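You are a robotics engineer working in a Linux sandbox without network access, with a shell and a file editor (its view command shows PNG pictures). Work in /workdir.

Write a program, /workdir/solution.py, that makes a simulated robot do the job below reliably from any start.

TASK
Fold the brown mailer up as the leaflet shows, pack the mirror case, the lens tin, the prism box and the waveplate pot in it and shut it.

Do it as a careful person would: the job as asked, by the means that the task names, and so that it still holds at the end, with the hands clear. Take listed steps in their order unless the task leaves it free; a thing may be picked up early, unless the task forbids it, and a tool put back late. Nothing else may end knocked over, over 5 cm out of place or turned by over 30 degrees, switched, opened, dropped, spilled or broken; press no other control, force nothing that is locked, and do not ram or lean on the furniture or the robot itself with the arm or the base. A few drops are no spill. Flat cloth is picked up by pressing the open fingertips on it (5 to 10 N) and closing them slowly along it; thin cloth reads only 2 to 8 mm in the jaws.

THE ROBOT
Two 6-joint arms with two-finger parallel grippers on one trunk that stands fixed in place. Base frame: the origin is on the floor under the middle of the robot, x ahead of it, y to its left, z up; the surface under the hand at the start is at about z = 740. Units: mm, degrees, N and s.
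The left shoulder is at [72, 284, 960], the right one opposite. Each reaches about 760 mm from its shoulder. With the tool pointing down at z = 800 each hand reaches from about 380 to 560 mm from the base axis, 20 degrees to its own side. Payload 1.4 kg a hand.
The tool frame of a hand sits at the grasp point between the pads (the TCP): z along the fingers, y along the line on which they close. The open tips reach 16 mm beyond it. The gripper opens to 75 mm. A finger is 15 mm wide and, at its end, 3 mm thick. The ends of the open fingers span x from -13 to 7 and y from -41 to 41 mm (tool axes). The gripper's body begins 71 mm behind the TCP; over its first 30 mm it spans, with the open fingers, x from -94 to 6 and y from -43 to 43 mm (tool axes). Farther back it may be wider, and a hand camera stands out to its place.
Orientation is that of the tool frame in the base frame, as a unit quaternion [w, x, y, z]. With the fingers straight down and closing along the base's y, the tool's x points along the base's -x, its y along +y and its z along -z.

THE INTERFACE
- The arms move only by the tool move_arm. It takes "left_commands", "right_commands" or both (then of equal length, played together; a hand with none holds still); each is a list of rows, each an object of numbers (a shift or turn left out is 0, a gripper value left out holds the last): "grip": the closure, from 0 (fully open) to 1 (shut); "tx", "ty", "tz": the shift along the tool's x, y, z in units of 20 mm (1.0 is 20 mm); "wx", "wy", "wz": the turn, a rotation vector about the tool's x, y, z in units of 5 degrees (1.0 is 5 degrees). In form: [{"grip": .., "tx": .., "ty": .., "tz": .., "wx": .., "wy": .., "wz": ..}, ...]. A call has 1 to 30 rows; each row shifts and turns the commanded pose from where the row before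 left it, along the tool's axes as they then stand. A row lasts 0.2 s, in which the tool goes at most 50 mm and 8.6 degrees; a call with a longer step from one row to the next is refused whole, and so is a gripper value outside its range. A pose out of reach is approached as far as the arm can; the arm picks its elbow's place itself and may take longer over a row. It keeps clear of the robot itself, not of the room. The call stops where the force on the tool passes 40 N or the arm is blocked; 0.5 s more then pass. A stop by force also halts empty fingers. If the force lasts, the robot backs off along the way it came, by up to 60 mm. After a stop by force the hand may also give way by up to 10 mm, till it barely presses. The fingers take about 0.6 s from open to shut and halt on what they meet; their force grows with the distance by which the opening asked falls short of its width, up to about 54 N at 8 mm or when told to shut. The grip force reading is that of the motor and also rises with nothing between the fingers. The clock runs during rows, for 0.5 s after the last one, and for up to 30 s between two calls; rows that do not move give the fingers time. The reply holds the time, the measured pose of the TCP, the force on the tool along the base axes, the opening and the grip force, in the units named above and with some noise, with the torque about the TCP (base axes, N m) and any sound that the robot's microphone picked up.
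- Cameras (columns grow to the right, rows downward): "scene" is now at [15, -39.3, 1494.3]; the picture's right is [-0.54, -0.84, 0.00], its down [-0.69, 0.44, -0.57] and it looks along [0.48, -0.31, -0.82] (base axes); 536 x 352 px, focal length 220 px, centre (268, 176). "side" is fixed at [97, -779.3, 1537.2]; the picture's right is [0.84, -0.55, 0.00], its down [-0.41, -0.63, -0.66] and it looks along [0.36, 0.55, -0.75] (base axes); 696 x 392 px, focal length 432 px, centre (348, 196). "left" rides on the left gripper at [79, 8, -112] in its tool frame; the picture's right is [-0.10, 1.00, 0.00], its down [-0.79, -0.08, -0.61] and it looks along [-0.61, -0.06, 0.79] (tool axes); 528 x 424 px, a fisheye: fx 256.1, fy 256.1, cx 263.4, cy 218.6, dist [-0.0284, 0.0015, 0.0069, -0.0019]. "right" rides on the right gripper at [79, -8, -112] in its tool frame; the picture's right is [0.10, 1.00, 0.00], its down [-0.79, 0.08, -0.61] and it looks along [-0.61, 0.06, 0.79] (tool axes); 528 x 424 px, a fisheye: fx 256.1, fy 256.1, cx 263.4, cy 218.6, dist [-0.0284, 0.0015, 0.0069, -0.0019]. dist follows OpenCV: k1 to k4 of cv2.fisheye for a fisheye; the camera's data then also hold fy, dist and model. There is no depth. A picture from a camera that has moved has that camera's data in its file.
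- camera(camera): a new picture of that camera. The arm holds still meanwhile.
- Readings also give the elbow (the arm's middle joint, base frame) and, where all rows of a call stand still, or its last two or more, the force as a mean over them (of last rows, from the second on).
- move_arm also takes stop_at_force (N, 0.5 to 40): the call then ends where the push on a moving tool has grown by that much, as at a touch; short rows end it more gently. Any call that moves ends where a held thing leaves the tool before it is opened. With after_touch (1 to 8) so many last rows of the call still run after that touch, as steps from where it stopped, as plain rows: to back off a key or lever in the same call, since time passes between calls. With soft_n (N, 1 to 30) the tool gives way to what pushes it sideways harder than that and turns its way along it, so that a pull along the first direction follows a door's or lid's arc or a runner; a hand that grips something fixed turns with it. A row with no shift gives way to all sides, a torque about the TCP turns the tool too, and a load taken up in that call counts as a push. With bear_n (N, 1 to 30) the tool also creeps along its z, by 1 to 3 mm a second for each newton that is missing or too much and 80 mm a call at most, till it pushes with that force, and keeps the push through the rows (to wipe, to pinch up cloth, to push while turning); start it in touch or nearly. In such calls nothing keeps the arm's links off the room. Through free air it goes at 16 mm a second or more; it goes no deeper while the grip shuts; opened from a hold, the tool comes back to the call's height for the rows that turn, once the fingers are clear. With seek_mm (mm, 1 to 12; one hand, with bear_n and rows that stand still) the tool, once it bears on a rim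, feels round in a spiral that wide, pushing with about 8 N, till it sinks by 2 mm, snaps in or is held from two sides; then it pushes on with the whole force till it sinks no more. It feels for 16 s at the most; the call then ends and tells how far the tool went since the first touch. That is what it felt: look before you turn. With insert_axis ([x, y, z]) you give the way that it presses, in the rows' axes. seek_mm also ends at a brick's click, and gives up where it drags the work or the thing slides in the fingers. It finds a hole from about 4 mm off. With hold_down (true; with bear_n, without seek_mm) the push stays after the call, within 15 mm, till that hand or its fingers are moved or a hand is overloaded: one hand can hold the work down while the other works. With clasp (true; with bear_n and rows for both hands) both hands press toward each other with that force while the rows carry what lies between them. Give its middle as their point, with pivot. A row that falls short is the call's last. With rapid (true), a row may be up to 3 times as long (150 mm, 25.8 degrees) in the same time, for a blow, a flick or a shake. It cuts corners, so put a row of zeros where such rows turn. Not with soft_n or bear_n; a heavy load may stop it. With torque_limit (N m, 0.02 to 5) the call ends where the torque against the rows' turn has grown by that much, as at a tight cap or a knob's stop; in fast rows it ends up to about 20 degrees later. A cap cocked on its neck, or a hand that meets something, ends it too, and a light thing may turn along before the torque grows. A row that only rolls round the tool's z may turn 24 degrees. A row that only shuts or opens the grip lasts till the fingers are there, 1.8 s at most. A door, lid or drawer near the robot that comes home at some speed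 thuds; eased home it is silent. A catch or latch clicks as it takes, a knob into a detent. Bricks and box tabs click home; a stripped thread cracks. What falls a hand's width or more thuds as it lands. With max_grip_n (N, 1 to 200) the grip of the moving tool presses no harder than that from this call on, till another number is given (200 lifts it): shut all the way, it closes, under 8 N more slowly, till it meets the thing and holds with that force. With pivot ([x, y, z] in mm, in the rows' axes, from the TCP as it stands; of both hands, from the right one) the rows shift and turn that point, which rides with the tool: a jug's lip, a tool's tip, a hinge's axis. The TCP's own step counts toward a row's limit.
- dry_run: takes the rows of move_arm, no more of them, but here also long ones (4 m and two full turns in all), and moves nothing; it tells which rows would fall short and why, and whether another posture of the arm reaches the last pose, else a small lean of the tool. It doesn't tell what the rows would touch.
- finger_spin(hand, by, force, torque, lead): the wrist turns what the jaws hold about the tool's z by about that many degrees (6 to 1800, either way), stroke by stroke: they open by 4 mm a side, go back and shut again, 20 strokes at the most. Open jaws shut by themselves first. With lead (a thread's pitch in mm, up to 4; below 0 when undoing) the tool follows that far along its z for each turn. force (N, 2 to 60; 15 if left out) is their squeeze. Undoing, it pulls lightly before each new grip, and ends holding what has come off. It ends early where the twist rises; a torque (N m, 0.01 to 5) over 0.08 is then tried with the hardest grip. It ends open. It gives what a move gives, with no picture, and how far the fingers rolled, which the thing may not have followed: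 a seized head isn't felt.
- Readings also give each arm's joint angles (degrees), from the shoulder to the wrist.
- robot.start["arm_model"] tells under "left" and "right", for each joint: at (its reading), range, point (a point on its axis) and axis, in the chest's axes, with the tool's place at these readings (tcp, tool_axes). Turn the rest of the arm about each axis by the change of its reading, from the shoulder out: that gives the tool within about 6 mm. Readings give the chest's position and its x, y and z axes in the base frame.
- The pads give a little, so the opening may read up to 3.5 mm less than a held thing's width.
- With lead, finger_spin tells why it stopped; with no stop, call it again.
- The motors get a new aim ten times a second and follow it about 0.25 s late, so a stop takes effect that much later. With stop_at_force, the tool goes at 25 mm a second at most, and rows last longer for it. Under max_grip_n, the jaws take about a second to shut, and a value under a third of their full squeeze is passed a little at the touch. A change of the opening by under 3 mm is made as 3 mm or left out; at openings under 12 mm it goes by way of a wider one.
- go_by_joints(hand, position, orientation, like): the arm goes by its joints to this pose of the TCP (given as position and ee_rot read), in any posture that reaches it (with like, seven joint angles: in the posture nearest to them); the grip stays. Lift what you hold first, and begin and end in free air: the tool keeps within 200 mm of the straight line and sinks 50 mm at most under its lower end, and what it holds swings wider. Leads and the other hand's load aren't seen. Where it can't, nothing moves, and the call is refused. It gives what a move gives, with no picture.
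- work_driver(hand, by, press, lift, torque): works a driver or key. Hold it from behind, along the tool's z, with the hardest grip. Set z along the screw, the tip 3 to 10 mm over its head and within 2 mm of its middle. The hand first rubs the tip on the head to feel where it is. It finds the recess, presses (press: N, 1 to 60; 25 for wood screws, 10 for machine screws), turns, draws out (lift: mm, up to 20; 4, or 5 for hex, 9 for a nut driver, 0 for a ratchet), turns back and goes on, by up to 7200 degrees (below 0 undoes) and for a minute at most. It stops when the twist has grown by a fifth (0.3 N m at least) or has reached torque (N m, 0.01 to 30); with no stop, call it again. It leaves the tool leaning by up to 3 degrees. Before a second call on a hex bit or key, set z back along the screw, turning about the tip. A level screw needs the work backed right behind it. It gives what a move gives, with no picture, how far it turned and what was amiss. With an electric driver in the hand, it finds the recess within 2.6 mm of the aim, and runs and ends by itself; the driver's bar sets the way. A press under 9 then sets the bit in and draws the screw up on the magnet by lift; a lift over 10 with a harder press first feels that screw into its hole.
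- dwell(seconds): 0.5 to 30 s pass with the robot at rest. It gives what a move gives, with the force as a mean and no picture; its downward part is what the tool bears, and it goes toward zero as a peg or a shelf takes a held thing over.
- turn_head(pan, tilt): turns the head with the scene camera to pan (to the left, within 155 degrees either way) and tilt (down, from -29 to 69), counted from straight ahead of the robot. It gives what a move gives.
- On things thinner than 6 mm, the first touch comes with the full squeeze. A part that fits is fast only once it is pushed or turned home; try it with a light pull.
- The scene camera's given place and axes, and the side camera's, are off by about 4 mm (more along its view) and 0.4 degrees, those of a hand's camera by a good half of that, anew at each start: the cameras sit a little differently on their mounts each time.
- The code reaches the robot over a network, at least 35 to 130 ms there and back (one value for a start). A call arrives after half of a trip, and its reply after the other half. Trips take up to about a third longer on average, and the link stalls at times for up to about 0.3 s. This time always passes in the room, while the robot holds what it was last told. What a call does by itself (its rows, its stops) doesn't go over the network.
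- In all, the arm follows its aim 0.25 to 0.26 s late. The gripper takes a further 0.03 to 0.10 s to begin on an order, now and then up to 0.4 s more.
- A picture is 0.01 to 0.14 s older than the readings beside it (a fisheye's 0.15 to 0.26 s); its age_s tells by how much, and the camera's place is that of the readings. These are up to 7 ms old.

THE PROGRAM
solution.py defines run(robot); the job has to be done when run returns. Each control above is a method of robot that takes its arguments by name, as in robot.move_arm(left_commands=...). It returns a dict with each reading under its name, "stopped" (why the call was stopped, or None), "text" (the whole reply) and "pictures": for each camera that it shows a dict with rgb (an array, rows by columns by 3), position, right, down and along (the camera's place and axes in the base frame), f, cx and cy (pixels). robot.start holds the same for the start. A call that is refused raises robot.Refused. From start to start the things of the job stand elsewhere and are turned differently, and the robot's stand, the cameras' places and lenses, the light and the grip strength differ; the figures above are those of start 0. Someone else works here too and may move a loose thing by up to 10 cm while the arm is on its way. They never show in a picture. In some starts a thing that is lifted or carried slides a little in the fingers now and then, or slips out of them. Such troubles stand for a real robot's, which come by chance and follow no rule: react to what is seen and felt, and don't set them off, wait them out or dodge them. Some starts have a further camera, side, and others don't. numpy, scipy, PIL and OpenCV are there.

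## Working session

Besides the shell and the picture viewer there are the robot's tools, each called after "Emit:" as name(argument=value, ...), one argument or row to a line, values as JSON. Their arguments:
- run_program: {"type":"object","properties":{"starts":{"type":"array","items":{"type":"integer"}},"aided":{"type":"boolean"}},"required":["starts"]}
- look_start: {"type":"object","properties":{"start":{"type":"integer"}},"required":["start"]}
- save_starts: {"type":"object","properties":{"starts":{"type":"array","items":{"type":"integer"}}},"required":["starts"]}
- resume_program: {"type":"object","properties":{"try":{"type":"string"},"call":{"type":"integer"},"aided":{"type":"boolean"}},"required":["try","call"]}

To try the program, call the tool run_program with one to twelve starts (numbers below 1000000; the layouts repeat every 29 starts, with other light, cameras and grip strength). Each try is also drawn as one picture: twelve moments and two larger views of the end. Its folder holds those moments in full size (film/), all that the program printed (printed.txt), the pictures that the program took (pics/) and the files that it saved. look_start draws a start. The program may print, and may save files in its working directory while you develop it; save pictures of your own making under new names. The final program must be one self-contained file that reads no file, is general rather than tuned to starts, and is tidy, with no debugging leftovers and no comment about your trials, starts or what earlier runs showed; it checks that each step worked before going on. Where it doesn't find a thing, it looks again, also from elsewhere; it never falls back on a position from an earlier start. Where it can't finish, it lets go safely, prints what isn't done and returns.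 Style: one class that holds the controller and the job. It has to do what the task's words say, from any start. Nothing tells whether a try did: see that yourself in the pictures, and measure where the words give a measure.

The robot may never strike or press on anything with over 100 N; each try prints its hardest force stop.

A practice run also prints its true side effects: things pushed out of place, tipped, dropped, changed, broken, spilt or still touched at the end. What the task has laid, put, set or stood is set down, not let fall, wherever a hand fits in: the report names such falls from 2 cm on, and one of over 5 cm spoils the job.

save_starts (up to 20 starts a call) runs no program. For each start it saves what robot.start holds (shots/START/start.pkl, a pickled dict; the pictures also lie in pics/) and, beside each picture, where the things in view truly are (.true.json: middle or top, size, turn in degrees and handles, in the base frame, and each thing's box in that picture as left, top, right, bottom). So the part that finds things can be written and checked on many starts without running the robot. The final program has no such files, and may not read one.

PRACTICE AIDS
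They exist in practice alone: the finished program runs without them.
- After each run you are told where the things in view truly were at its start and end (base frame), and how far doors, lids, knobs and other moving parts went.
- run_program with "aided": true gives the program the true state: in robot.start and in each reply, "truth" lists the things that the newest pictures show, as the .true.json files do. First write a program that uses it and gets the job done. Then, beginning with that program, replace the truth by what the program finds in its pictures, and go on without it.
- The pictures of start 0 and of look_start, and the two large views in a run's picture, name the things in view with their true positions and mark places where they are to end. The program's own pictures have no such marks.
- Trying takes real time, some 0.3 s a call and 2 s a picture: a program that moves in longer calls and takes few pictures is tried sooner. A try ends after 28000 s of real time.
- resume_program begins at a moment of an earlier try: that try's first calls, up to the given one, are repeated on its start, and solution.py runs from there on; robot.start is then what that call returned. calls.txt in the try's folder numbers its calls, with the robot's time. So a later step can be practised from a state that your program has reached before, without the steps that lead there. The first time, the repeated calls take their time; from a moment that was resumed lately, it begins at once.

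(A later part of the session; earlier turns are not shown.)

```bash
cd /workdir && cat src/d_see.py; cat tmp/t10.py
```

```text
    # ------------------------------------------------------------------ the scene camera

    def glance(self, pan=0):
        """A picture from the scene camera, with the camera's true pose."""
        if pan != self.pan:
            self.call('turn_head', pan=pan, tilt=60)
            self.pan = pan
        picture = self.call('camera', camera='scene')['pictures']['scene']
        return picture, camera_pose(picture) @ shift(self.eye_error)

    def hidden(self, camera, low, shape, step):
        """The part of a top view of the table that the robot hides."""
        mask = np.zeros(shape, np.uint8)
        from_head = camera[2, 3] > TABLE + 500
        mask[:, :max(0, int(((cast(camera, TRUNK_EDGE) if from_head else TRUNK_EDGE)[0] - low[0]) / step))] = 1
        for hand in HANDS if from_head else ():
            for *point, radius in self.spheres(hand, self.read_joints(hand)):
                scale = (camera[2, 3] - TABLE) / (camera[2, 3] - point[2])
                middle = ((cast(camera, np.array(point)) - low) / step).round().astype(int)
                cv2.circle(mask, middle.tolist(), int((radius + 12) * scale / step), 1, -1)
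        return mask > 0

    def card_view(self, picture, camera, low, size, step, afar=False):
        """A top view of how much each spot looks like brown card, and where it shows either card or table.

        Card in shade is less brown, so each spot is compared with the card next to it. The table's hue
        changes with the light, and may be warmer in the parts that are known to lie afar from the mailer.
        """
        image = top_view(picture, camera, low, size, step)
        light = image.mean(-1)
        seen = (light > 12) & ~self.hidden(camera, low, light.shape, step)
        warmth = (image[..., 0] - image[..., 2]) / (image[..., 0] + image[..., 2])
        lit = seen & (light > .6 * np.percentile(light[seen], 70))
        rough = warmth - np.percentile(warmth[lit], 30)
        table = lit & ~grow(blur(rough, 4 / step) > np.where(afar, .2, .1), 12 / step) & (rough > -.1)
        local = [blur(values * table, 50 / step) / (blur(table, 50 / step) + 1e-6) for values in (warmth, light)]
        warmth -= local[0]
        usual = np.median(warmth[lit & (warmth > .1)])
        smooth = blur(warmth, 2 / step)
        nearby = cv2.dilate(smooth * seen, np.ones((int(14 / step) | 1,) * 2))
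        card = np.clip(warmth / np.clip(nearby, .5 * usual, usual), ~grow(smooth < .35 * usual, 6 / step), 1)
        for x, y, radius in self.clutter + [(*place[:2], 45) for place in self.things.values()]:
            rows, columns = np.ogrid[:len(seen), :len(seen[0])]
            seen &= np.hypot(low[0] + step * columns - x, low[1] + step * rows - y) > radius
        dark = blur(light, 2 / step) < .66 * local[1]
        if all(self.tabs.values()):     # the box's shaded walls are hardly browner than the table at their feet
            card[~dark & (smooth < .55 * usual) & grow(dark & (card > .6), 16 / step)] = 0
        return card, seen & ~grow(dark & ~grow(card > .6, 3 / step), 3 / step)

    @staticmethod
    def silhouette(camera, frame, angles, low, shape, step, level=TABLE):
        """The mailer as the camera sees it against a level plane, in a top view."""
        mask = np.zeros((shape[0] * 3, shape[1] * 3), np.uint8)
        for corners in panel_corners(angles):
            fill(mask, (cast(camera, apply(frame, corners), level) - low) / step * 3 + 1, 255)
        return cv2.resize(mask, shape[::-1], interpolation=cv2.INTER_AREA) / np.float32(255)

    def search_mailer(self, picture, camera, angles, yaws):
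        """The mailer's rough frame, anywhere on the table, at one of these yaws."""
        low, step = np.array([-200., -900.]), 6.
        card, seen = self.card_view(picture, camera, low, (1300, 1800), step)
        evidence, middle, best = ((2 * card - 1) * seen).astype(np.float32), apply(self.mailer, MIDDLE)[:2], []
        for yaw in yaws:
            frame = flat(*middle, yaw) @ pose(np.negative(MIDDLE))
            template = self.silhouette(camera, frame, angles, middle - 390, (130, 130), step)
            _, score, _, corner = cv2.minMaxLoc(cv2.matchTemplate(evidence, template, cv2.TM_CCORR))
            best.append((score, *(frame[:2, 3] + low + np.multiply(corner, step) + 390 - middle), yaw))
        return flat(*max(best)[1:])

    def fit_mailer(self, picture, camera, mailer, angles, spreads):
        """Fits the mailer's silhouette from a frame and angles on. spreads names what may change: creases,
        'place' or the 'camera'. The result tells how much of the outline agrees with the card that is seen.
        """
        step, low = 2., mailer[:2, 3] + 40 * mailer[:2, 1] - 380
        near = sum(self.silhouette(camera, mailer, folds, low, (380, 380), step) for folds in ({}, angles)) > 0
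        card, seen = self.card_view(picture, camera, low, (760, 760), step, ~grow(near, 30 / step))
        surely = np.clip((card - .35) / .55, 0, 1)     # the card casts a warm glow on the table next to it
        measured = [name for name in spreads if name in PANELS]
        spread = np.r_[np.full(3, spreads.get('place', 0.)), spreads.get('camera', 0.) * np.r_[4, 4, 6, .4, .4, .4],
                       [spreads[name] for name in measured], 1]
        nudges = np.r_[1, 1, .4, 1, 1, 3, .08, .08, .3,
                       [.4 if name in ('back wall', 'lid') else 1.5 for name in measured], 0]
        free = np.flatnonzero(spread)

        def state(values):
            changed = {name: angles.get(name, 0) + value for name, value in zip(measured, values[9:])}
            return mailer @ shift([*values[:2], 0, 0, 0, values[2]]), {**angles, **changed}

        def drawn(values):
            frame, folds = state(values)
            return self.silhouette(camera, inverse(camera @ shift(values[3:9]) @ inverse(camera)) @ frame, folds,
                                   low, card.shape, step)

        def missed(values, sigma):
            model = drawn(values)
            edge = np.hypot(*np.gradient(blur(model, 1), step))
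            return model, edge, blur((surely - blur(model, 1) - values[-1] * edge) * seen, sigma)

        def cost(values, miss, limit):
            return limit ** 2 * np.arctan((miss / limit) ** 2).sum() + ((values[free] / spread[free]) ** 2).sum()

        values = np.zeros(len(spread))
        for sigma, limit in [(8, 1), (8, 1), (5, .5), (5, .5), (3, .3), (2, .3), (1.5, .2), (1, .2), (1, .2)]:
            model, edge, miss = missed(values, sigma)
            changes = [(drawn(values + nudges * (np.arange(len(values)) == i)) - model) / nudges[i] for i in free[:-1]]
            slopes = np.array([blur(blur(change, 1) * seen, sigma) for change in changes] + [blur(edge * seen, sigma)])
            slopes, prior = slopes.reshape(len(free), -1), 1 / spread[free] ** 2
            weighted = slopes / (1 + (miss.ravel() / limit) ** 4)
            stride = np.zeros(len(values))
            stride[free] = np.linalg.solve(weighted @ slopes.T + np.diag(prior),
                                           weighted @ miss.ravel() - prior * values[free])
            values = min((values + share * stride for share in (0, .3, 1, 1.8)),
                         key=lambda tried: cost(tried, missed(tried, sigma)[2], limit))
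        model = drawn(values) > .5
        wrong = (model != (card > .5)) & seen
        rim = grow(model, 5) & grow(~model, 5) & seen
        return SimpleNamespace(state=state(values), eye=values[3:9], agrees=1 - wrong[rim].mean(),
                               wrong=wrong.sum() + 6 * ((values[9:-1] / spread[9:-1]) ** 2).sum())

    def locate(self, *outcomes, hand=None, **spreads):
        """Finds the mailer again, with the scene camera or a hand's, and tells whether it lies where it did.

        The outcomes are sets of angles that its creases may have by now. The spreads name the
        creases to be measured, with how many degrees they may be off those.
        """
        spreads = {'place': 10, **creases(**spreads)}
        if any(self.tabs.values()):     # a locked side keeps the front and back walls square
            spreads = {name: spread for name, spread in spreads.items() if name not in ('front wall', 'back wall')}
        guesses = [{**self.angles, **outcome} for outcome in outcomes or [{}]]
        for pan in (0, 0, 25, -25):
            picture, camera = self.look(hand) if hand else self.glance(pan)
            fits = [self.fit_mailer(picture, camera, self.mailer, angles, spreads) for angles in guesses]
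            if max(fit.agrees for fit in fits) < .86:
                yaws = yaw_of(self.mailer) + np.arange(-60, 61, 4)
                for angles in guesses:
                    rough = self.search_mailer(picture, camera, angles, yaws)
                    rough = self.fit_mailer(picture, camera, rough, angles, {'place': 20}).state[0]
                    fits.append(self.fit_mailer(picture, camera, rough, angles, spreads))
            fit = min(fits, key=lambda fit: fit.wrong)
            self.report(fits, fit, spreads)
            if fit.agrees > .7:
                change = inverse(self.mailer) @ fit.state[0]
                self.mailer, self.angles = fit.state
                return np.hypot(*change[:2, 3]) < 14 and abs(yaw_of(change)) < 5
        raise RuntimeError('the mailer is not to be seen as it should be')

    def survey(self):
        """Finds the flat blank, and what else on the table looks like card."""
        self.home()
        picture, camera = self.glance()
        self.mailer = self.search_mailer(picture, camera, {}, range(0, 360, 4))
        self.locate(place=20)
        card, seen = self.card_view(picture, camera, MAP_LOW, MAP_SIZE, MAP_STEP)
        blank = grow(self.silhouette(camera, self.mailer, {}, MAP_LOW, card.shape, MAP_STEP) > 0, 12 / MAP_STEP)
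        count, patches = cv2.connectedComponents(((card > .5) & seen & ~blank).astype(np.uint8))
        for patch in range(1, count):
            (x, y), radius = cv2.minEnclosingCircle(np.argwhere(patches == patch)[:, ::-1].astype(np.float32))
            x, y = MAP_LOW + MAP_STEP * np.array([x, y])
            if x > 600 and abs(y) < 450 and radius > 3:
                self.clutter.append((x, y, MAP_STEP * radius + 8))
exec(open('/workdir/tmp/lib.py').read()); exec(open('/workdir/tmp/replay.py').read())
cases=[('094_start3',813,3),('094_start3',775,3)]
for run in sorted(glob.glob('/workdir/runs/09[34]*')+glob.glob('/workdir/runs/08[136]*')):
    if not os.path.exists(run+'/20.pkl') or '094_start3' in run: continue
    L=load(run); cs=[e['call'] for e in L if 'fits' in e and 'left' in e['reply'].get('pictures',{})]
    cases+=[(run.split('/')[-1],c,24) for c in cs]
for run,c,st in cases:
    s,pic,cam=at('/workdir/runs/'+run,c,st); s.tabs={'left':2,'right':2}
    shut={**s.angles,'lid':90,'tuck flap':90}
    f=s.fit_mailer(pic,cam,s.mailer,shut,{'place':4}); fr=f.state[0]
    low=fr[:2,3]+40*fr[:2,1]-380; card,seen=s.card_view(pic,cam,low,(760,760),2.)
    S=lambda **k: s.silhouette(cam,fr,{**shut,**creases(**k)},low,(380,380),2.)>0
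    out=[]
    for lid,tk in ((47,67),(75,97)):
        reg=S(lid=lid,tuck_flap=tk)&~grow(S(),6)&seen; out+=[int(reg.sum()),round(float((card[reg]>.5).mean()),2) if reg.any() else None]
    print(run,c,s.ang().get('LID'),out)
```

```bash
cd /workdir && cat src/c_fold.py
```

```text
    # ------------------------------------------------------------------ holding the mailer

    def assign(self, worker):
        """Mirrors the waypoints for this hand to work on its own side. Gives it and the holding hand."""
        self.side = SIDE[worker]
        return worker, OTHER[worker]

    def hold(self, hand, point, axes, force, **spreads):
        """Pins the mailer to the table with shut fingertips, and looks whether it still lies as it did."""
        for _ in range(3):
            self.swing({hand: aim((*point[:2], 125), axes, width=0)})
            self.move({hand: [aim(np.add(point, (0, 0, 12)), axes)]})
            self.move({hand: [aim(point, axes), aim(point, axes, (0, 0, -force))]}, mm=5)
            before = self.mailer, self.angles
            if self.locate(place=6, **spreads) and abs(self.miss(hand)[2]) < 10:
                self.mailer, self.angles = before     # measured without the arm's shadow
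                return
            self.rise(hand, height=125)
        raise RuntimeError('the mailer cannot be held down')

    def rise(self, *hands, height=110.):
        """Takes the load off the fingertips and lifts them straight up."""
        paths = {}
        for hand in hands:
            tool = self.aimed(hand)
            x, y, z = apply(tool, (0, 0, TIP))
            paths[hand] = [aim((x, y, level), tool[:3, :3]) for level in (z + 3, max(TABLE + height, z + 3))]
        self.move(paths, WORLD)

    def pinching(self, height=35., force=(0, 0, 0), width=0., y=-67.):
        """The waypoint of the hand that holds the mailer by its front wall."""
        return aim((self.grip, y, height), lean(0, -10, -1), force, width)

    def pinch(self, hand, grip):
        """Takes the front wall between the fingers, at an X."""
        self.release()
        self.assign(OTHER[hand])
        self.grip = grip
        for _ in range(3):
            self.locate(back_wall=5, front_wall=3, lid=2)
            self.swing({hand: self.pinching(102, width=44, y=-72)})
            self.move({hand: [self.pinching(width=44)]})
            self.move({hand: [self.pinching()]}, still=3)
            self.note('pinch', hand)
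            self.holder = hand
            if .8 < self.now[hand + '_width'] < 4.5 and abs(self.miss(hand)[2]) < 10:
                return
            self.unpinch()
        raise RuntimeError('the front wall does not come between the fingers')

    def unpinch(self):
        hand, self.holder = self.holder, None
        self.move({hand: [self.pinching()]})
        self.move({hand: [self.pinching(width=30)]}, still=2)
        self.move({hand: [self.pinching(102, width=30)]})

    def release(self):
        hand = self.holder
        if hand:
            self.unpinch()
            self.withdraw(hand)

    def take_hold(self, worker):
        """Pins the mailer by its front wall with the other hand, for this hand to work on its side."""
        holder = OTHER[worker]
        for _ in range(3):
            if not self.lies_at(UPRIGHT + (5, 0, 0), 22, 7):
                self.carry(holder, UPRIGHT + (10, 0, 0))
            elif self.holder == holder:
                return
            self.pinch(holder, -68)
            self.move({holder: [self.pinching(force=(0, 0, -15))]})
            if self.locate(place=4, back_wall=3, front_wall=2):
                return
        raise RuntimeError('the mailer does not stay where it is held')

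    def lies_at(self, goal, mm, degrees):
        return np.hypot(*self.mailer[:2, 3] - goal[:2]) < mm and abs(wrap(goal[2] - yaw_of(self.mailer))) < degrees

    def withdraw(self, hand):
        """Takes a hand that is above the mailer over to its own side."""
        self.swing({hand: aim((SIDE[hand] * self.side * 230, -60, 150), lean(90))})

    def carry(self, hand, goal):
        """Slides the mailer by its front wall to a place [x, y, yaw], and lets go of it."""
        if self.holder != hand:
            self.pinch(hand, -36)
        start = np.r_[self.mailer[:2, 3], yaw_of(self.mailer)]
        change = np.r_[goal[:2] - start[:2], wrap(goal[2] - start[2])]
        mirror = np.diag([self.side, 1., 1., 1.])
        path = [self.in_base(self.pinching(), flat(*start + change * share) @ mirror) for share in np.linspace(0, 1, 9)]
        self.move({hand: path}, WORLD, mm=20, degrees=4, still=1)
        self.mailer = flat(*goal)
        self.release()

    # ------------------------------------------------------------------ folding

    def lift_front_edge(self, worker, holder):
        """Presses a pad against the blank's front edge and lifts all up to the back wall. Tells whether it held."""
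        def holding(pull=0.):
            return aim((-10, 105, 5), lean(0, 0, 25), (0, -pull, -17))

        def lifting(angle, push=0., lift=0., radius=195.4, down=0.):
            point, normal, along = swept((-35, 66.4, 1.5), (0, -1, 0), angle, radius)
            return aim(point, lean(0, 0, angle / 2 - 14), lift * normal - push * along - (0, 0, down), 30, -15)

        self.swing({worker: aim((-35, -150, 70), lean(0, 0, -10), width=30)})
        self.move({worker: [lifting(4, radius=204)]})
        # A first small lift leaves the edge a little off the table, so that the pad sits deeper for the second.
        for angles in ((1, 3, 8), (1, 3, 8, 16, 24, 33)):
            self.move({worker: [lifting(0, radius=201), lifting(0, radius=201, down=4), lifting(0, 4, down=6),
                                lifting(0, 8, down=5)], holder: [holding()] * 3 + [holding(4)]}, mm=4, still=1)
            self.note('edge', worker)
            for angle in angles:
                self.move({worker: [lifting(angle, 8, min(1.8, .3 + angle / 8))]}, mm=3 + angle / 4)
                if self.miss(worker)[1] > 20:
                    self.note('slipped', worker)
                    self.move({worker: [lifting(angle + 8)], holder: [holding()]})
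                    return False
            self.note('lift', worker)
            self.move({worker: [lifting(.7 * angle, 6, 1), lifting(.4 * angle, 4, .5), lifting(.27 * angle, 2),
                                lifting(.27 * angle, radius=203)], holder: [holding(3), holding()]}, mm=12)
        self.move({worker: [lifting(9, radius=220)]})
        return True

    @staticmethod
    def front_wall(angle, radius, slant, push):
        point, normal, _ = swept((35, -66.4, 1.5), (0, -1, 0), angle, radius, 4)
        return aim(point, lean(0, 0, slant), push * normal, 0)

    def loosen_walls(self, worker):
        """Creases the back and front walls a little, so that fingertips fit under both ends of the blank."""
        if self.angles.get('front wall', 0) > 14:
            return
        worker, holder = self.assign(worker)
        self.hold(holder, (-10, 105, 5), lean(0, 0, 25), 17)
        if not any(self.lift_front_edge(worker, holder) for _ in range(4)):
            raise RuntimeError('the front edge slips off the fingertip')
        self.move({worker: [aim((35, y, z), lean(0, 0, -52), width=0)
                            for y, z in ((-160, 35), (-145, 7), (-114, 7))]}, mm=12)
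        self.move({holder: [aim((x, y, z), lean(0, 0, slant), (0, 0, -press)) for x, y, z, slant, press in (
            (-10, 105, 7, 25, 0), (-10, 105, 40, 25, 0), (-45, 10, 40, 10, 0), (-45, 10, 18, 10, 0))]})
        self.move({holder: [aim((-45, 10, 5), lean(0, 0, 10), (0, 0, -press)) for press in (0, 19)]}, mm=5)
        self.note('floor held', holder, worker)
        self.move({worker: [self.front_wall(*row) for row in (
            (30, 50, -55, 3), (50, 50, -53, 4.5), (70, 52, -50, 5))]}, mm=10)
        self.note('hook', worker)
        if np.linalg.norm(self.miss(worker)[1:]) > 14:
            raise RuntimeError('the fingertip is not under the front wall')
        self.move({worker: [self.front_wall(*row) for row in (
            (50, 52, -52, 1.5), (25, 55, -55, 0), (20, 95, -55, 0))]}, mm=15)
        self.rise(holder, height=60)
        self.rise(worker, height=90)

    def fold_back_wall(self, holder):
        """Overfolds the back wall, with the lid on it, so that it springs back to upright."""
        holder, worker = self.assign(holder)

        def pushing(angle, radius, slant, push, inward=0.):
            point, normal, along = swept((0, 66.4, 1.5), (0, 1, 0), angle, radius, 4)
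            return aim(point, lean(0, min(0, angle / 3.5 - 20), slant), push * normal - inward * along, 0)

        self.swing({worker: aim((0, 340, 80), lean(0, -20, 45), width=0)})
        self.hold(holder, (-30, -15, 5), lean(0, 0, -38), 17, front_wall=10, back_wall=8)
        self.move({worker: [aim((0, y, z), lean(0, -18, 52)) for y, z in ((335, 25), (330, 11), (303, 11))]}, mm=12)
        self.move({worker: [pushing(*row) for row in (
            (12, 236, 55, .6), (22, 232, 55, 1), (35, 228, 57, 1.2), (50, 215, 60, 1.2), (65, 190, 60, 1.4),
            (75, 130, 55, 1.9), (82, 50, 48, 4), (100, 50, 38, 5), (120, 50, 30, 5), (130, 50, 25, 5, 1))]}, mm=17)
        self.note('BW 130', worker)
        self.move({holder: [aim((-30, y, z), lean(0, 0, slant)) for y, z, slant in (
            (-15, 6, -38), (-25, 22, -40), (-140, 95, -45), (-260, 120, -35))]}, mm=25)
        self.move({worker: [pushing(142, 50, 20, 7, 1.5), pushing(152, 50, 18, 8, 1.5)]}, mm=12)
        self.call('dwell', seconds=20)
        self.note('BW max', worker)
        self.move({worker: [pushing(*row) for row in (
            (140, 50, 20, 4, 1), (120, 50, 30, 2.5, 1), (100, 50, 35, 1), (85, 50, 45, 0), (65, 62, 50, 0))]}, mm=15)
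        self.move({worker: [aim((0, 190, 80), lean(0, 0, 40))]})
        self.note('BW rest')

    def fold_front_wall(self, worker):
        """Overfolds the front wall, so that it springs back to upright."""
        worker, holder = self.assign(worker)
        self.hold(holder, (-50, 8, 5), lean(0, 0, 5), 19, back_wall=3)
        self.swing({worker: aim((35, -165, 70), lean(0, 0, -52), width=0)})
        self.move({worker: [aim((35, y, 9), lean(0, 0, -52)) for y in (-145, -115)]}, mm=20)
        rest = max(20, self.angles['front wall'])
        rows = (35, 52, 3), (60, 52, 5), (90, 53, 5), (120, 54, 5), (150, 54, 8)
        self.move({worker: [self.front_wall(angle, radius, -52, push * np.clip((angle + 10) / rest - 1, 0, 1))
                            for angle, radius, push in rows]}, mm=12)
        self.call('dwell', seconds=20)
        self.note('FW max', worker, holder)
        self.move({worker: [self.front_wall(angle, 54, -52, push) for angle, push in ((130, 3), (100, 1.5), (70, 0))]
                   + [aim((60, -200, 130), lean(0, 0, -35))]}, mm=15)
        self.rise(holder, height=110)
        self.home()
        self.note('FW rest')

    def fold_ears(self, worker):
        """Overfolds the two ears of one side, so that they spring back to square."""
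        def pushing(end, angle, heading, x, y, behind, push=1.5):
            along, normal = polar(angle) * (1, -end), polar(angle)[::-1] * (-1, -end)
            point = (104.8, end * 66.4) + np.interp(angle, (30, 90), (41, 45)) * along - behind * normal
            return aim((*point, 26), lean(heading, x, y), (*push * normal, 0), 0)

        self.take_hold(worker)
        self.swing({worker: aim((215, 60, 110), lean(50, 36, -4), width=0)})
        self.move({worker: [aim((200, 110, 50), lean(50, 36, -4)), pushing(1, -46, 52, 37, -3, 7, 0)]}, mm=20, still=1)
        self.move({worker: [pushing(1, *row) for row in (
            (0, 51, 38, -4, 7), (30, 46, 38, -5, 8), (60, 36, 37, -10, 9), (90, 35, 35, -15, 9),
            (125, 20, 24, -20, 8), (148, 16, 22, -26, 7))]}, mm=6, degrees=4)
        self.call('dwell', seconds=10)
        self.note('back ear', worker)
        self.move({worker: [pushing(1, 125, 20, 24, -20, 8, .7), pushing(1, 95, 35, 35, -15, 9, 0),
                            pushing(1, 70, 36, 37, -10, 9, 0), aim((200, -10, 90), lean(35, 25, -10))]}, mm=20)
        self.move({worker: [aim((150, -105, 90), lean(30, 5, -14)), pushing(-1, -42, 30, 5, -14, 8, 0)]})
        self.move({worker: [pushing(-1, *row) for row in (
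            (0, 36, 3, -15, 6), (45, 35, 14, -14, 7), (90, 35, 20, 0, 9), (125, 30, 20, 7, 8),
            (146, 27, 20, 9, 7))]}, mm=12)
        self.call('dwell', seconds=10)
        self.note('front ear', worker)
        self.move({worker: [pushing(-1, 125, 30, 20, 7, 8, .7), pushing(-1, 95, 35, 20, 0, 9, 0),
                            pushing(-1, 70, 35, 18, -5, 9, 0), aim((200, -30, 120), lean(45, 10, 0))]}, mm=20)

    @staticmethod
    def rolling(point, x, y, width=0., force=(0, 0, 0)):
        """A waypoint for the inner fingertip of a hand that straddles a side wall."""
        return aim(point, lean(90, x, y), force, width, width / 2)

    def outer_wall(self, angle, radius, x, y, push):
        point, normal, _ = swept((108.2, -10, 1.5), (1, 0, 0), angle, radius, 4)
        return self.rolling(point, x, y, 0, push * normal)

    def raise_side(self, worker):
        """Tips the mailer up by its front wall, slips a fingertip under a side flap and raises that."""
        holder = OTHER[worker]
        self.take_hold(worker)
        self.swing({worker: self.rolling((275, -22, 70), 52, -5)})
        self.move({holder: [self.pinching(), self.pinching(62, y=-63)],
                   worker: [self.rolling((265, -22, z), 52, -5) for z in (30, 8.5)]}, mm=15, still=1)
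        self.move({worker: [self.rolling((233, -22, 8.5), 52, -5)],
                   holder: [self.pinching(62, (.7, 0, 0), y=-63)]}, mm=12)
        self.note('under', worker, holder)
        self.move({holder: [self.pinching(force=(1.5, 0, 0)), self.pinching(force=(1.5, 0, -16))],
                   worker: [self.outer_wall(12, 122, 52, -5, .8)]}, mm=8)
        self.note('down', worker, holder)
        self.move({worker: [self.outer_wall(*row, 1.3) for row in (
            (25, 120, 50, -5), (45, 117, 42, -10), (70, 110, 30, -15), (88, 105, 20, -20))]}, mm=12)
        self.note('O up', worker)
        self.move({worker: [self.outer_wall(70, 112, 30, -15, .6), self.outer_wall(45, 120, 42, -10, 0),
                            self.rolling((250, 0, 120), 40, 0)]}, mm=20)

    def square_back_wall(self, worker):
        """Nudges the lid forward by its wing till the back wall is upright; friction in the crease keeps it so."""
        def behind(x, y, push=0.):
            return aim((x, y, 112), lean(90, 42, -6), (0, -push, 0), 0)

        self.take_hold(worker)
        self.swing({worker: behind(235, 20)})
        self.move({worker: [behind(215, 60), behind(190, 122), behind(128, 122)]}, mm=20)
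        self.move({worker: [behind(128, 70, .5)]}, mm=10, still=3)
        self.note('nudge', worker)
        self.move({worker: [behind(128, 80), behind(128, 100)]}, mm=4)
        self.move({worker: [behind(200, 100), behind(240, 20)]}, mm=25)

    def roll_side(self, worker):
        """Stands an outer wall up, rolls the inner wall over the ears and pulls its tabs into their slots."""
        def topping(angle, behind, width, push):
            point, normal, _ = swept((108.2, -3, 64.5), (1, 0, 0), angle, 33, behind)
            return self.rolling(point, 20, -20, width, push * normal)

        def standing(angle, radius, x, y, width, push):
            point, normal, _ = swept((108.2, -3, 1.5), (1, 0, 0), angle, radius, 4)
            return aim(point, lean(90, x, y), push * normal, width, -width / 2)

        def lowering(angle, slant, radius, push, margin):
            point, normal, _ = swept((101.4, -3, 64.5), (1, 0, 0), angle, radius, 1.5)
            width = (110 + margin - point[0]) / polar(slant)[0]
            return self.rolling(point, slant, -20, width, (0, 0, push * normal[2]))

        def squeezing(height, pull=0., width=None, x=104.8):
            return aim((x, -3, height), lean(90, 0, -20), (0, 0, -pull), width)

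        if self.tabs[worker] > 1:
            return
        self.take_hold(worker)
        if self.angles.get(f'{worker} wall top', 0) > 25:
            # A side that has sprung out again stays curled: one finger stands it up while the other passes over it.
            self.swing({worker: standing(25, 140, 55, -8, 75, 0)})
            self.move({worker: [standing(18, 100, 55, -8, 75, 0)]})
            self.move({worker: [standing(angle, 52, *row) for angle, *row in (
                (35, 55, -10, 70, 0), (60, 52, -14, 60, 1.5), (89, 45, -18, 50, 3), (89, 33, -20, 46, 3),
                (89, 22, -20, 46, 2.5))]}, mm=6, degrees=4, still=1)
        else:
            self.swing({worker: self.rolling((275, -15, 80), 48, -8)})
            self.move({worker: [self.outer_wall(15, 150, 48, -8, 0), self.outer_wall(24, 115, 46, -10, 0)]})
            self.move({worker: [self.outer_wall(*row) for row in (
                (55, 108, 38, -12, .8), (72, 102, 30, -15, 1.4), (89, 96, 20, -20, 1.8))]}, mm=12)
            self.move({worker: [topping(*row) for row in (
                (100, 4, 0, 3.5), (120, 4, 30, 4), (145, 3.5, 56, 4), (165, 3, 56, 4), (182, 2, 56, 4))]},
                mm=6, still=1)
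        self.note('T', worker)
        self.move({worker: [lowering(*row) for row in (
            (200, 17, 35, 4, 5), (220, 10, 42, 3, 4), (235, 5, 52, 2, 4), (242, 0, 59, 1, 4))]}, mm=5, still=1)
        self.note('I', worker)
        if np.linalg.norm(self.miss(worker)) > 28:
            raise RuntimeError('the inner wall does not go down into the box')
        self.move({worker: [squeezing(14, 0, 24, 98)]}, still=2)
        # The squeeze is mild, as the fingers have to slide down the outer wall while they take the inner one along.
        width = 7.5
        for _ in range(10):
            self.move({worker: [squeezing(17, 0, width)]}, still=6)
            squeeze = self.now[worker + '_finger_force']
            self.note(f'pinch {squeeze}', worker)
            self.move({worker: [squeezing(*row) for row in ((14, 5), (12, 9), (10, 13), (8, 18))]}, mm=1, still=2)
            self.note('drag', worker)
            self.move({worker: [squeezing(13), squeezing(13, 0, 22)]}, still=3)
            if self.tabs[worker] > 1:
                break
            width = np.clip(width + (.6 if squeeze > 24 else -1.1), 3, 9.3)
        self.move({worker: [aim((104.8, -35, 110), lean(90, 0, -20))]})
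        if self.tabs[worker]:
            self.angles.update({f'{worker} outer wall': 90, f'{worker} wall top': 85, f'{worker} inner wall': 95,
                                'back wall': 89, 'front wall': 90})
        self.withdraw(worker)

    def straighten(self):
        """Brings the box back to the table's middle if it has strayed, and lets go of its front wall."""
        if self.holder or not self.lies_at(UPRIGHT, 16, 5):
            self.carry(self.holder or self.first, UPRIGHT)
            self.locate(lid=4, left_wing=5, right_wing=5)

    def hold_wall(self, holder):
        """Pins the mailer by the top of a side wall, clear of the lid's way."""
        self.hold(holder, (-102.5, -3, 68), lean(90, -30, -5), 24, lid=2)

    def fold_wing(self, worker):
        """Overfolds a wing of the upright lid, so that it springs back to just past square."""
        def pushing(angle, heading, x, y, push, behind=4.):
            cos, sin = polar(angle)
            point = (96.6 + 36 * cos + behind * sin, 68 - 2.5 * push * cos - 36 * sin + behind * cos, 111)
            return aim(point, lean(heading, x, y), (-push * sin, -push * cos, 0), 0)

        self.straighten()
        worker, holder = self.assign(worker)
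        if self.packed:
            self.hold_wall(holder)
        else:
            self.hold(holder, (-42, -24, 5), lean(0, -14, -4), 19, lid=2)
        self.swing({worker: aim((215, 20, 120), lean(65, 45, 0), width=0)})
        self.move({worker: [aim((180, 88, 114), lean(65, 50, 8)), pushing(-20, 65, 50, 10, 0)]}, mm=18, degrees=4)
        self.move({worker: [pushing(*row) for row in (
            (0, 65, 50, 12, 2.5), (30, 65, 50, 14, 4), (60, 60, 50, 12, 4), (90, 55, 48, 5, 4),
            (120, 40, 48, -3, 4), (150, 22, 46, -18, 4), (168, 13, 40, -33, 4.2, 3))]}, mm=8, still=5)
        self.note('wing max', worker)
        self.move({worker: [pushing(150, 22, 46, -18, 2.5), pushing(120, 40, 48, -3, .8), pushing(85, 55, 48, 5, 0),
                            aim((200, -10, 130), lean(60, 40, 0))]}, mm=15)
        self.rise(holder, height=130)
        self.withdraw(holder)

    def fold_tuck(self, worker):
        """Takes the tuck flap by its faces and folds it, while the lid bends back out of the way."""
        def gripping(lid, tuck, width, depth=33., pull=0.):
            hinge, normal, _ = swept((20, 68, 64.5), (0, 1, 0), 90 + lid, 129.6)
            point = swept(hinge, (0, 1, 0), 90 + lid + tuck, depth)[0]
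            return aim(point, turn(lid + tuck) @ lean(180, 45), -pull * normal, width)

        self.straighten()
        worker, holder = self.assign(worker)
        self.hold_wall(holder)
        above = gripping(0, 0, 60, 80)
        self.swing({worker: aim((200, 0, 250), lean(130, 40, 0), width=60)})
        self.move({worker: [above, gripping(0, 0, 60)]})
        self.move({worker: [gripping(0, 0, 0)]}, still=3)
        self.note('tuck grip', worker)
        self.move({worker: [gripping(-.41 * tuck, tuck, 0, pull=3) for tuck in (15, 40, 65, 90, 110)]},
                  mm=10, degrees=4, still=3)
        self.note('tuck max', worker)
        self.move({worker: [gripping(-35, 85, 0, pull=1.5), gripping(-22, 60, 0)]}, mm=10)
        self.move({worker: [gripping(-22, 60, 40)]}, still=2)
        self.move({worker: [gripping(-22, 60, 40, 85), aim((220, 20, 230), lean(130, 40, 0))]})
        self.rise(holder, height=130)
        self.home()

    def shut_lid(self, worker):
        """Draws the lid down with one fingertip, while the other keeps the tuck flap folded till it is inside."""
        def hooking(lid, inset, out, tilt, width, push=0., behind=1.5, squeeze=0.):
            point, normal, along = swept((0, 68, 64.5), (0, 1, 0), 90 + lid, 129.6 - inset, behind)
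            axes = turn(tilt) @ lean(180, out)
            return aim(point - 7 * axes[:, 0], axes, push * normal - squeeze * along, width, -width / 2)

        def spanning(lid, tuck, push, squeeze):
            ahead, below = 42 * polar(tuck)
            rise = np.degrees(np.arcsin(below / 52))
            return hooking(lid, 52 * polar(rise)[0] - ahead, 25, lid - 90 + rise, 52, push, squeeze=squeeze)

        if self.angles['lid'] < 15:
            self.straighten()
        worker, holder = self.assign(worker)
        self.hold_wall(holder)
        self.swing({worker: aim((200, 60, 280), lean(150, 40, 0), width=75)})
        self.move({worker: [hooking(-22, -45, 45, 0, 75, behind=12), hooking(-22, 12, 45, 0, 75, behind=12)]})
        self.guide({worker: [hooking(*row) for row in (
            (-5, 16, 40, 0, 75, 1), (20, 16, 32, -5, 75, 1.8), (46, 15, 27, -12, 75, 1.8), (46, 15, 27, -12, 52, 1.8))]
            + [spanning(*row) for row in (
                (47, 75, 1.5, 2.5), (49, 95, 1.2, 4), (52, 110, 1.2, 5), (62, 112, 1.2, 5), (71, 108, 1.5, 5))]},
            (0, 1, 1), mm=8, degrees=4)
        for row in ((75, 46, 25, 14, 56, 2.5), (79, 46, 25, 0, 75, 2.8), (87, 46, 25, -5, 75, 4)):
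            self.move({worker: [hooking(*row)]}, mm=8, degrees=4)
            self.note('hooking', worker)
        self.rise(worker, holder, height=140)
        self.home(holder)
        self.press_lid(worker)
        self.home(worker)

    def press_lid(self, worker):
        def pressing(y, height, force=0.):
            return aim((0, y, height), lean(150, 15, -5), (0, 0, -force), 0)

        self.swing({worker: pressing(-40, 160)})
        self.move({worker: [pressing(-45, 100, 3), pressing(-50, 68, 5), pressing(-50, 68, 8)]}, mm=8, still=2)
        self.note('pressed', worker)
        self.rise(worker, height=140)
```

```bash
cd /workdir && cp old/final_087.py solution.py && cat src/a_head.py
```

```text
"""Folds a roll-end mailer from its flat blank, packs four things in it and shuts it.

Units are mm, degrees and N. The mailer frame has its origin on the table under the middle
of the mailer's floor, +Y toward the lid, +X to the right of that and +Z up.
"""
import re
from contextlib import suppress
from itertools import product
from types import SimpleNamespace

import cv2
import numpy as np
from scipy.ndimage import gaussian_filter1d
from scipy.optimize import least_squares
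from scipy.spatial.transform import Rotation

HANDS = ('left', 'right')
SIDE = {'left': -1, 'right': 1}
OTHER = {'left': 'right', 'right': 'left'}
TRIES = 4                 # how often a step is tried
TABLE = 740.0
CARD = 3.0
TIP = 16.0
WORLD = np.eye(4)
# Boxes round the robot's trunk and the feet of its arms, and the trunk's top edge.
TRUNK = np.array([[(-200, -425, 0), (157, 425, 855)], [(0, 240, 0), (120, 360, 965)], [(0, -360, 0), (120, -240, 965)]])
TRUNK_EDGE = np.array([165, 0, 895])
MAP_LOW, MAP_SIZE, MAP_STEP = np.array([100., -800.]), (800, 1600), 4.     # the map of the table

JOINTS = [0, 1, 3, 4, 5, 6]                                  # the readings that are real joints
PLAY = np.array([.18, .6, .35, .38, .3, .33])                # how far friction leaves each joint behind
STIFFNESS = np.array([72., 72., 72., 9., 9., 9.]) * 1000     # N mm per radian
FLEX = .11                                                   # what the links add to the motors' give
# Errors of an arm's readings: joint zeros, tilt of its foot, sag of two joints, seat of its camera, shift of its foot.
ERROR_MEAN = np.r_[0, -.2, .5, 0, 0, 0, 0, -.3, .1, .62, np.zeros(9)]
ERROR_SPREAD = np.r_[.6, .7, .6, 4.5, 3, 3.5, .5, .5, .08, .1, 2.5, 2.5, 3., .3, .3, .3, 30, 30, 30]
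AHEAD = np.array([0., 5, 98, 77, 90, 0])                     # the posture in which the tool's place reads true

# The mailer's panels: the panel each hangs on, a point of the crease, the crease's axis and the corners.
PANELS = {
    'floor': (None, None, None, [(-108.2, -66.4), (108.2, -66.4), (108.2, 66.4), (-108.2, 66.4)]),
    'front wall': ('floor', (0, -66.4), (-1, 0), [(-104.8, -129), (104.8, -129), (104.8, -66.4), (-104.8, -66.4)]),
    'back wall': ('floor', (0, 66.4), (1, 0), [(-104.8, 66.4), (104.8, 66.4), (104.8, 129), (-104.8, 129)]),
    'lid': ('back wall', (0, 129), (1, 0), [(-96.6, 129), (96.6, 129), (96.6, 258.6), (-96.6, 258.6)]),
    'tuck flap': ('lid', (0, 258.6), (1, 0), [(-92.3, 258.6), (92.3, 258.6), (91.8, 302), (87, 311), (77, 315.6),
                                              (-77, 315.6), (-87, 311), (-91.8, 302)]),
}
SIDE_PANELS = {
    'front ear': ('front wall', [(104.8, -69.5), (104.8, -127.2), (142, -124.8), (167, -111.3), (167, -69.5)]),
    'back ear': ('back wall', [(104.8, 69.5), (104.8, 127.2), (142, 124.8), (167, 111.3), (167, 69.5)]),
    'outer wall': ('floor', [(108.2, -68), (108.2, 68), (171.2, 68), (171.2, -68)]),
    'wall top': ('outer wall', [(171.2, -63.6), (171.2, 63.6), (178, 63.6), (178, -63.6)]),
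    'inner wall': ('wall top', [(178, -63.4), (178, 63.4), (238.8, 60.7), (238.8, -60.7)]),
    'wing': ('lid', [(96.6, 131), (96.6, 252.5), (150.7, 233.5), (150.7, 186.7), (134.8, 158.5), (117, 139.3)]),
}
PANELS.update({f'{hand} {name}': (parent if parent in PANELS else f'{hand} {parent}', (side * corners[0][0], 0),
                                  (0, -side), np.multiply(corners, (side, 1)))
               for hand, side in SIDE.items() for name, (parent, corners) in SIDE_PANELS.items()})
MIDDLE = (0, 60, 0)       # the middle of the flat blank
# The lies [x, y, yaw] at which the mailer is worked on: sideways, by the hand at its front, and with the lid away.
SIDEWAYS = {'right': np.array([395., -40., -12.]), 'left': np.array([395., 40., 192.])}
UPRIGHT = np.array([380., 0., -90.])
# Views of the flat blank for the left hand: x, y, z, heading, lean ahead and lean outward.
FIRST_VIEWS = [(310, 150, 884, 0, 10, 0), (330, 100, 834, -75, 0, 0), (310, 120, 810, -20, -15, 0),
               (400, 120, 840, -30, 0, 25)]
SECOND_VIEWS = [(330, 60, 830, -75, 0, 0), (370, 170, 820, -15, -5, 40), (400, 20, 860, -90, 0, 25),
                (300, 40, 830, 0, -15, 0)]

# The things: length, width, whether round, colour against the table's, and the size of the white label.
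THINGS = {
    'mirror case': (52, 52, False, (.3, .55, 1.1), (41, 41)),
    'lens tin': (48, 48, True, (1.05, 1.05, 1.15), (33, 33)),
    'prism box': (58, 40, False, (1.05, .3, .25), (48, 31)),
    'waveplate pot': (42, 42, True, (1.45, 1.45, 1.45), (28, 28)),
}
HEIGHT = 18.
BROWN = (1.2, .85, .55)   # the card's colour against the table's
SHADE = 9.                # what changes more slowly than over this length is taken for shade
PITCHES = (15, 25, 0, 35, 45, -15, -28, -36)    # how a hand may lean to shift a thing, the best first
DRAW = 70.                # how far a thing is slid at a time
# Where each thing is lowered into the mailer (X, Y), to which Y it is then eased, and the hand's pitch.
SLOTS = {
    'mirror case': (29, 27, 37, 35),
    'lens tin': (-31, 29, 39, 35),
    'prism box': (-33, -23, -17, 19),
    'waveplate pot': (31, -24, -22, 19),
}

# Views of the table for the left hand, when a thing is missing: x, y, z and heading.
SEARCH_VIEWS = [(310, 130, 900, 60), (310, 400, 900, -80), (420, 420, 900, 20), (450, 200, 900, 0)]

# Cut edges of the right half of the flat blank, anticlockwise.
OUTLINE = [
    [(11, -129), (104, -129)],
    [(106, -127.2), (142, -124.8), (167, -111.3), (167, -73)],
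    [(180, -63.4), (238.8, -60.7), (238.8, -48)],
    [(238.8, -22), (238.8, 22)],
    [(238.8, 48), (238.8, 60.7), (180, 63.4)],
    [(167, 73), (167, 111.3), (142, 124.8), (115, 126.7)],
    [(117, 139.3), (134.8, 158.5), (150.7, 186.7), (150.7, 233.5), (98, 252)],
    [(92.3, 262), (91.8, 300)],
    [(77, 315.6), (0, 315.6)],
]


def pose(place=(0, 0, 0), axes=np.eye(3)):
    matrix = np.eye(4)
    matrix[:3, :3], matrix[:3, 3] = axes, place
    return matrix


def turn(x=0., y=0., z=0.):
    """The rotation matrix of a rotation vector in degrees."""
    return cv2.Rodrigues(np.radians(np.array([x, y, z], float)))[0]


def turn_of(axes):
    """The rotation vector, in degrees, of a rotation matrix."""
    return np.degrees(Rotation.from_matrix(axes[:3, :3]).as_rotvec())


def shift(values):
    """The pose of three shifts and a rotation vector."""
    return pose(values[:3], turn(*values[3:]))


def flat(x, y, yaw):
    """The frame of something that lies on the table."""
    return pose((x, y, TABLE), turn(z=yaw))


def yaw_of(frame):
    return np.degrees(np.arctan2(frame[1, 0], frame[0, 0]))


def wrap(angle, period=360):
    return (angle + period / 2) % period - period / 2


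def inverse(frame):
    return pose(-frame[:3, :3].T @ frame[:3, 3], frame[:3, :3].T)


def apply(frame, points):
    return np.asarray(points, float) @ frame[:3, :3].T + frame[:3, 3]


def unit(vector):
    vector = np.asarray(vector, float)
    return vector / (np.linalg.norm(vector, axis=-1, keepdims=True) + 1e-12)


def polar(angle):
    return np.array([np.cos(np.radians(angle)), np.sin(np.radians(angle))])


def lean(heading, x=0., y=0.):
    """Tool axes: fingers down, the gripper's body toward the heading, then leant toward x and y."""
    return turn(-y, x) @ turn(z=heading) @ np.diag([-1., 1., -1.])


def aim(point, axes, force=(0, 0, 0), width=None, finger=0.):
    """A waypoint: a fingertip at a point, pushing with a force. finger is the tip's y on the tool."""
    place = np.asarray(point, float) - axes @ (0, finger, TIP)
    return SimpleNamespace(pose=pose(place, axes), force=np.asarray(force, float), width=width)


def blend(first, second, share):
    """The waypoint part of the way from one waypoint to another."""
    a, b = first.pose, second.pose
    axes = a[:3, :3] @ turn(*share * turn_of(inverse(a) @ b))
    tips = apply(a, (0, 0, TIP)) * (1 - share) + apply(b, (0, 0, TIP)) * share
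    return aim(tips, axes, first.force * (1 - share) + second.force * share,
               first.width * (1 - share) + second.width * share)


def swept(hinge, axis, angle, radius, behind=0.):
    """A point on a panel that has turned up about a hinge, or behind it, and the panel's normal there.

    axis is the level direction in which the panel points at an angle of zero.
    """
    (cos, sin), axis, up = polar(angle), np.asarray(axis, float), np.array([0, 0, 1.])
    along, normal = cos * axis + sin * up, cos * up - sin * axis
    return hinge + radius * along - behind * normal, normal, along


def camera_pose(picture):
    axes = np.array([picture['right'], picture['down'], picture['along']]).T
    return pose(picture['position'], Rotation.from_matrix(axes).as_matrix())


def project(picture, camera, points):
    """The pixels of points, which are given in the same frame as the camera's pose."""
    seen = (points - camera[:3, 3]) @ camera[:3, :3]
    if picture.get('model') == 'fisheye':
        radius = np.hypot(seen[..., 0], seen[..., 1]) + 1e-9
        angle = np.arctan2(radius, seen[..., 2])
        bent = angle * np.polyval([*picture['dist'][::-1], 1], angle ** 2)
        scale = np.where(angle < 1.4, bent / radius, 1e3)
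    else:
        scale = 1 / np.maximum(seen[..., 2], 1e-3)
    focal = (picture['f'], picture.get('fy', picture['f']))
    return seen[..., :2] * scale[..., None] * focal + (picture['cx'], picture['cy'])


def top_view(picture, camera, low, size, step, level=TABLE):
    """The picture laid onto a level plane, in square pixels from a low corner on: columns along x, rows along y."""
    x, y = np.meshgrid(*[start + step * np.arange(int(length / step)) for start, length in zip(low, size)])
    pixels = np.clip(project(picture, camera, np.stack([x, y, np.full(x.shape, level)], -1)), -9, 9999)
    image = cv2.remap(picture['rgb'].astype(np.float32), pixels.astype(np.float32), None, cv2.INTER_CUBIC)
    return np.maximum(image, 0) + 4


def cast(camera, points, level=TABLE):
    """Where a camera sees these points against a level plane."""
    eye = camera[:3, 3]
    return eye[:2] + (points[..., :2] - eye[:2]) * (eye[2] - level) / np.maximum(eye[2] - points[..., 2:], 5)


def fill(image, corners, value=1):
    """Paints the convex hull of corners given in pixels."""
    cv2.fillConvexPoly(image, cv2.convexHull(np.round(np.multiply(corners, 16)).astype(np.int32)), value, shift=4)


def blur(image, sigma):
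    return cv2.GaussianBlur(image.astype(np.float32), (0, 0), sigma)


def grow(mask, radius):
    return cv2.distanceTransform((~mask).astype(np.uint8), cv2.DIST_L2, 5) <= radius


def footprint(name, place=(0, 0, 0), margin=0.):
    """Points round a thing that lies at a place [x, y, yaw]."""
    length, width, is_round = THINGS[name][:3]
    if is_round:
        points = (length / 2 + margin) * polar(np.arange(0, 360, 15)).T
    else:
        points = np.array([(1, 1), (-1, 1), (-1, -1), (1, -1)]) * (length / 2 + margin, width / 2 + margin)
    return points @ turn(z=place[2])[:2, :2].T + place[:2]


def thing_template(name, yaw, drift, step, ground, upturned):
    """How a thing looks in a top view at the level of its top, as logarithms. Its foot lies off by drift."""
    colour, label = THINGS[name][3:]
    size = int(80 / step) | 1
    image = np.full((size * 4, size * 4, 3), ground, np.float32)
    top = footprint(name, (0, 0, yaw))
    label = np.array([(1, 1), (-1, 1), (-1, -1), (1, -1)]) * label / 2 @ turn(z=yaw)[:2, :2].T
    body = [(np.r_[top, top + drift], np.minimum(colour, 1.15) * .62), (top, colour)]
    for corners, paint in body if upturned else body + [(label, [1.45] * 3), (label * .7, [1.15] * 3)]:
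        fill(image, corners * 4 / step + size * 2 - .5, np.array(paint, float).tolist())
    image = np.log(blur(cv2.resize(image, (size, size), interpolation=cv2.INTER_AREA), 1))
    return image - blur(image, SHADE / step)


def creases(**values):
    """Values by the names of the panels."""
    return {name.replace('_', ' '): value for name, value in values.items()}


def panel_frames(angles):
    """Where each panel of the flat blank has got to, in the mailer frame, with the creases at these angles."""
    frames = {}
    for name, (parent, crease, axis, _) in PANELS.items():
        frames[name] = frames.get(parent, WORLD)
        if angles.get(name):
            axes, point = turn(*np.multiply(axis, angles[name])), np.array([*crease, CARD / 2])
            frames[name] = frames[parent] @ pose(point - axes @ point, axes)
    return frames


def panel_corners(angles):
    """The corners of both faces of each panel."""
    return [apply(frame, [(x, y, z) for x, y in PANELS[name][3] for z in (0, CARD)])
            for name, frame in panel_frames(angles).items()]


def panel_distances(angles, points):
    """How far points are from the nearest panel."""
    distances = []
    for name, frame in panel_frames(angles).items():
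        local, outline = apply(inverse(frame), points), np.array(PANELS[name][3])
        distances.append(np.linalg.norm(local - np.clip(local, (*outline.min(0), 0), (*outline.max(0), CARD)), axis=-1))
    return np.min(distances, 0)


def outline_points(step=4):
    """Points on the top of the flat blank's cut edges, and the edges' outward normals."""
    points, normals = [], []
    for line in OUTLINE:
        for a, b in zip(np.array(line[:-1], float), np.array(line[1:], float)):
            length, along = np.linalg.norm(b - a), unit(b - a)
            for distance in np.linspace(3, length - 3, int((length - 6) / step) + 1):
                points.append([*(a + distance * along), CARD])
                normals.append([along[1], -along[0], 0])
    return [np.r_[half, np.multiply(half, (-1, 1, 1))] for half in (points, normals)]
```

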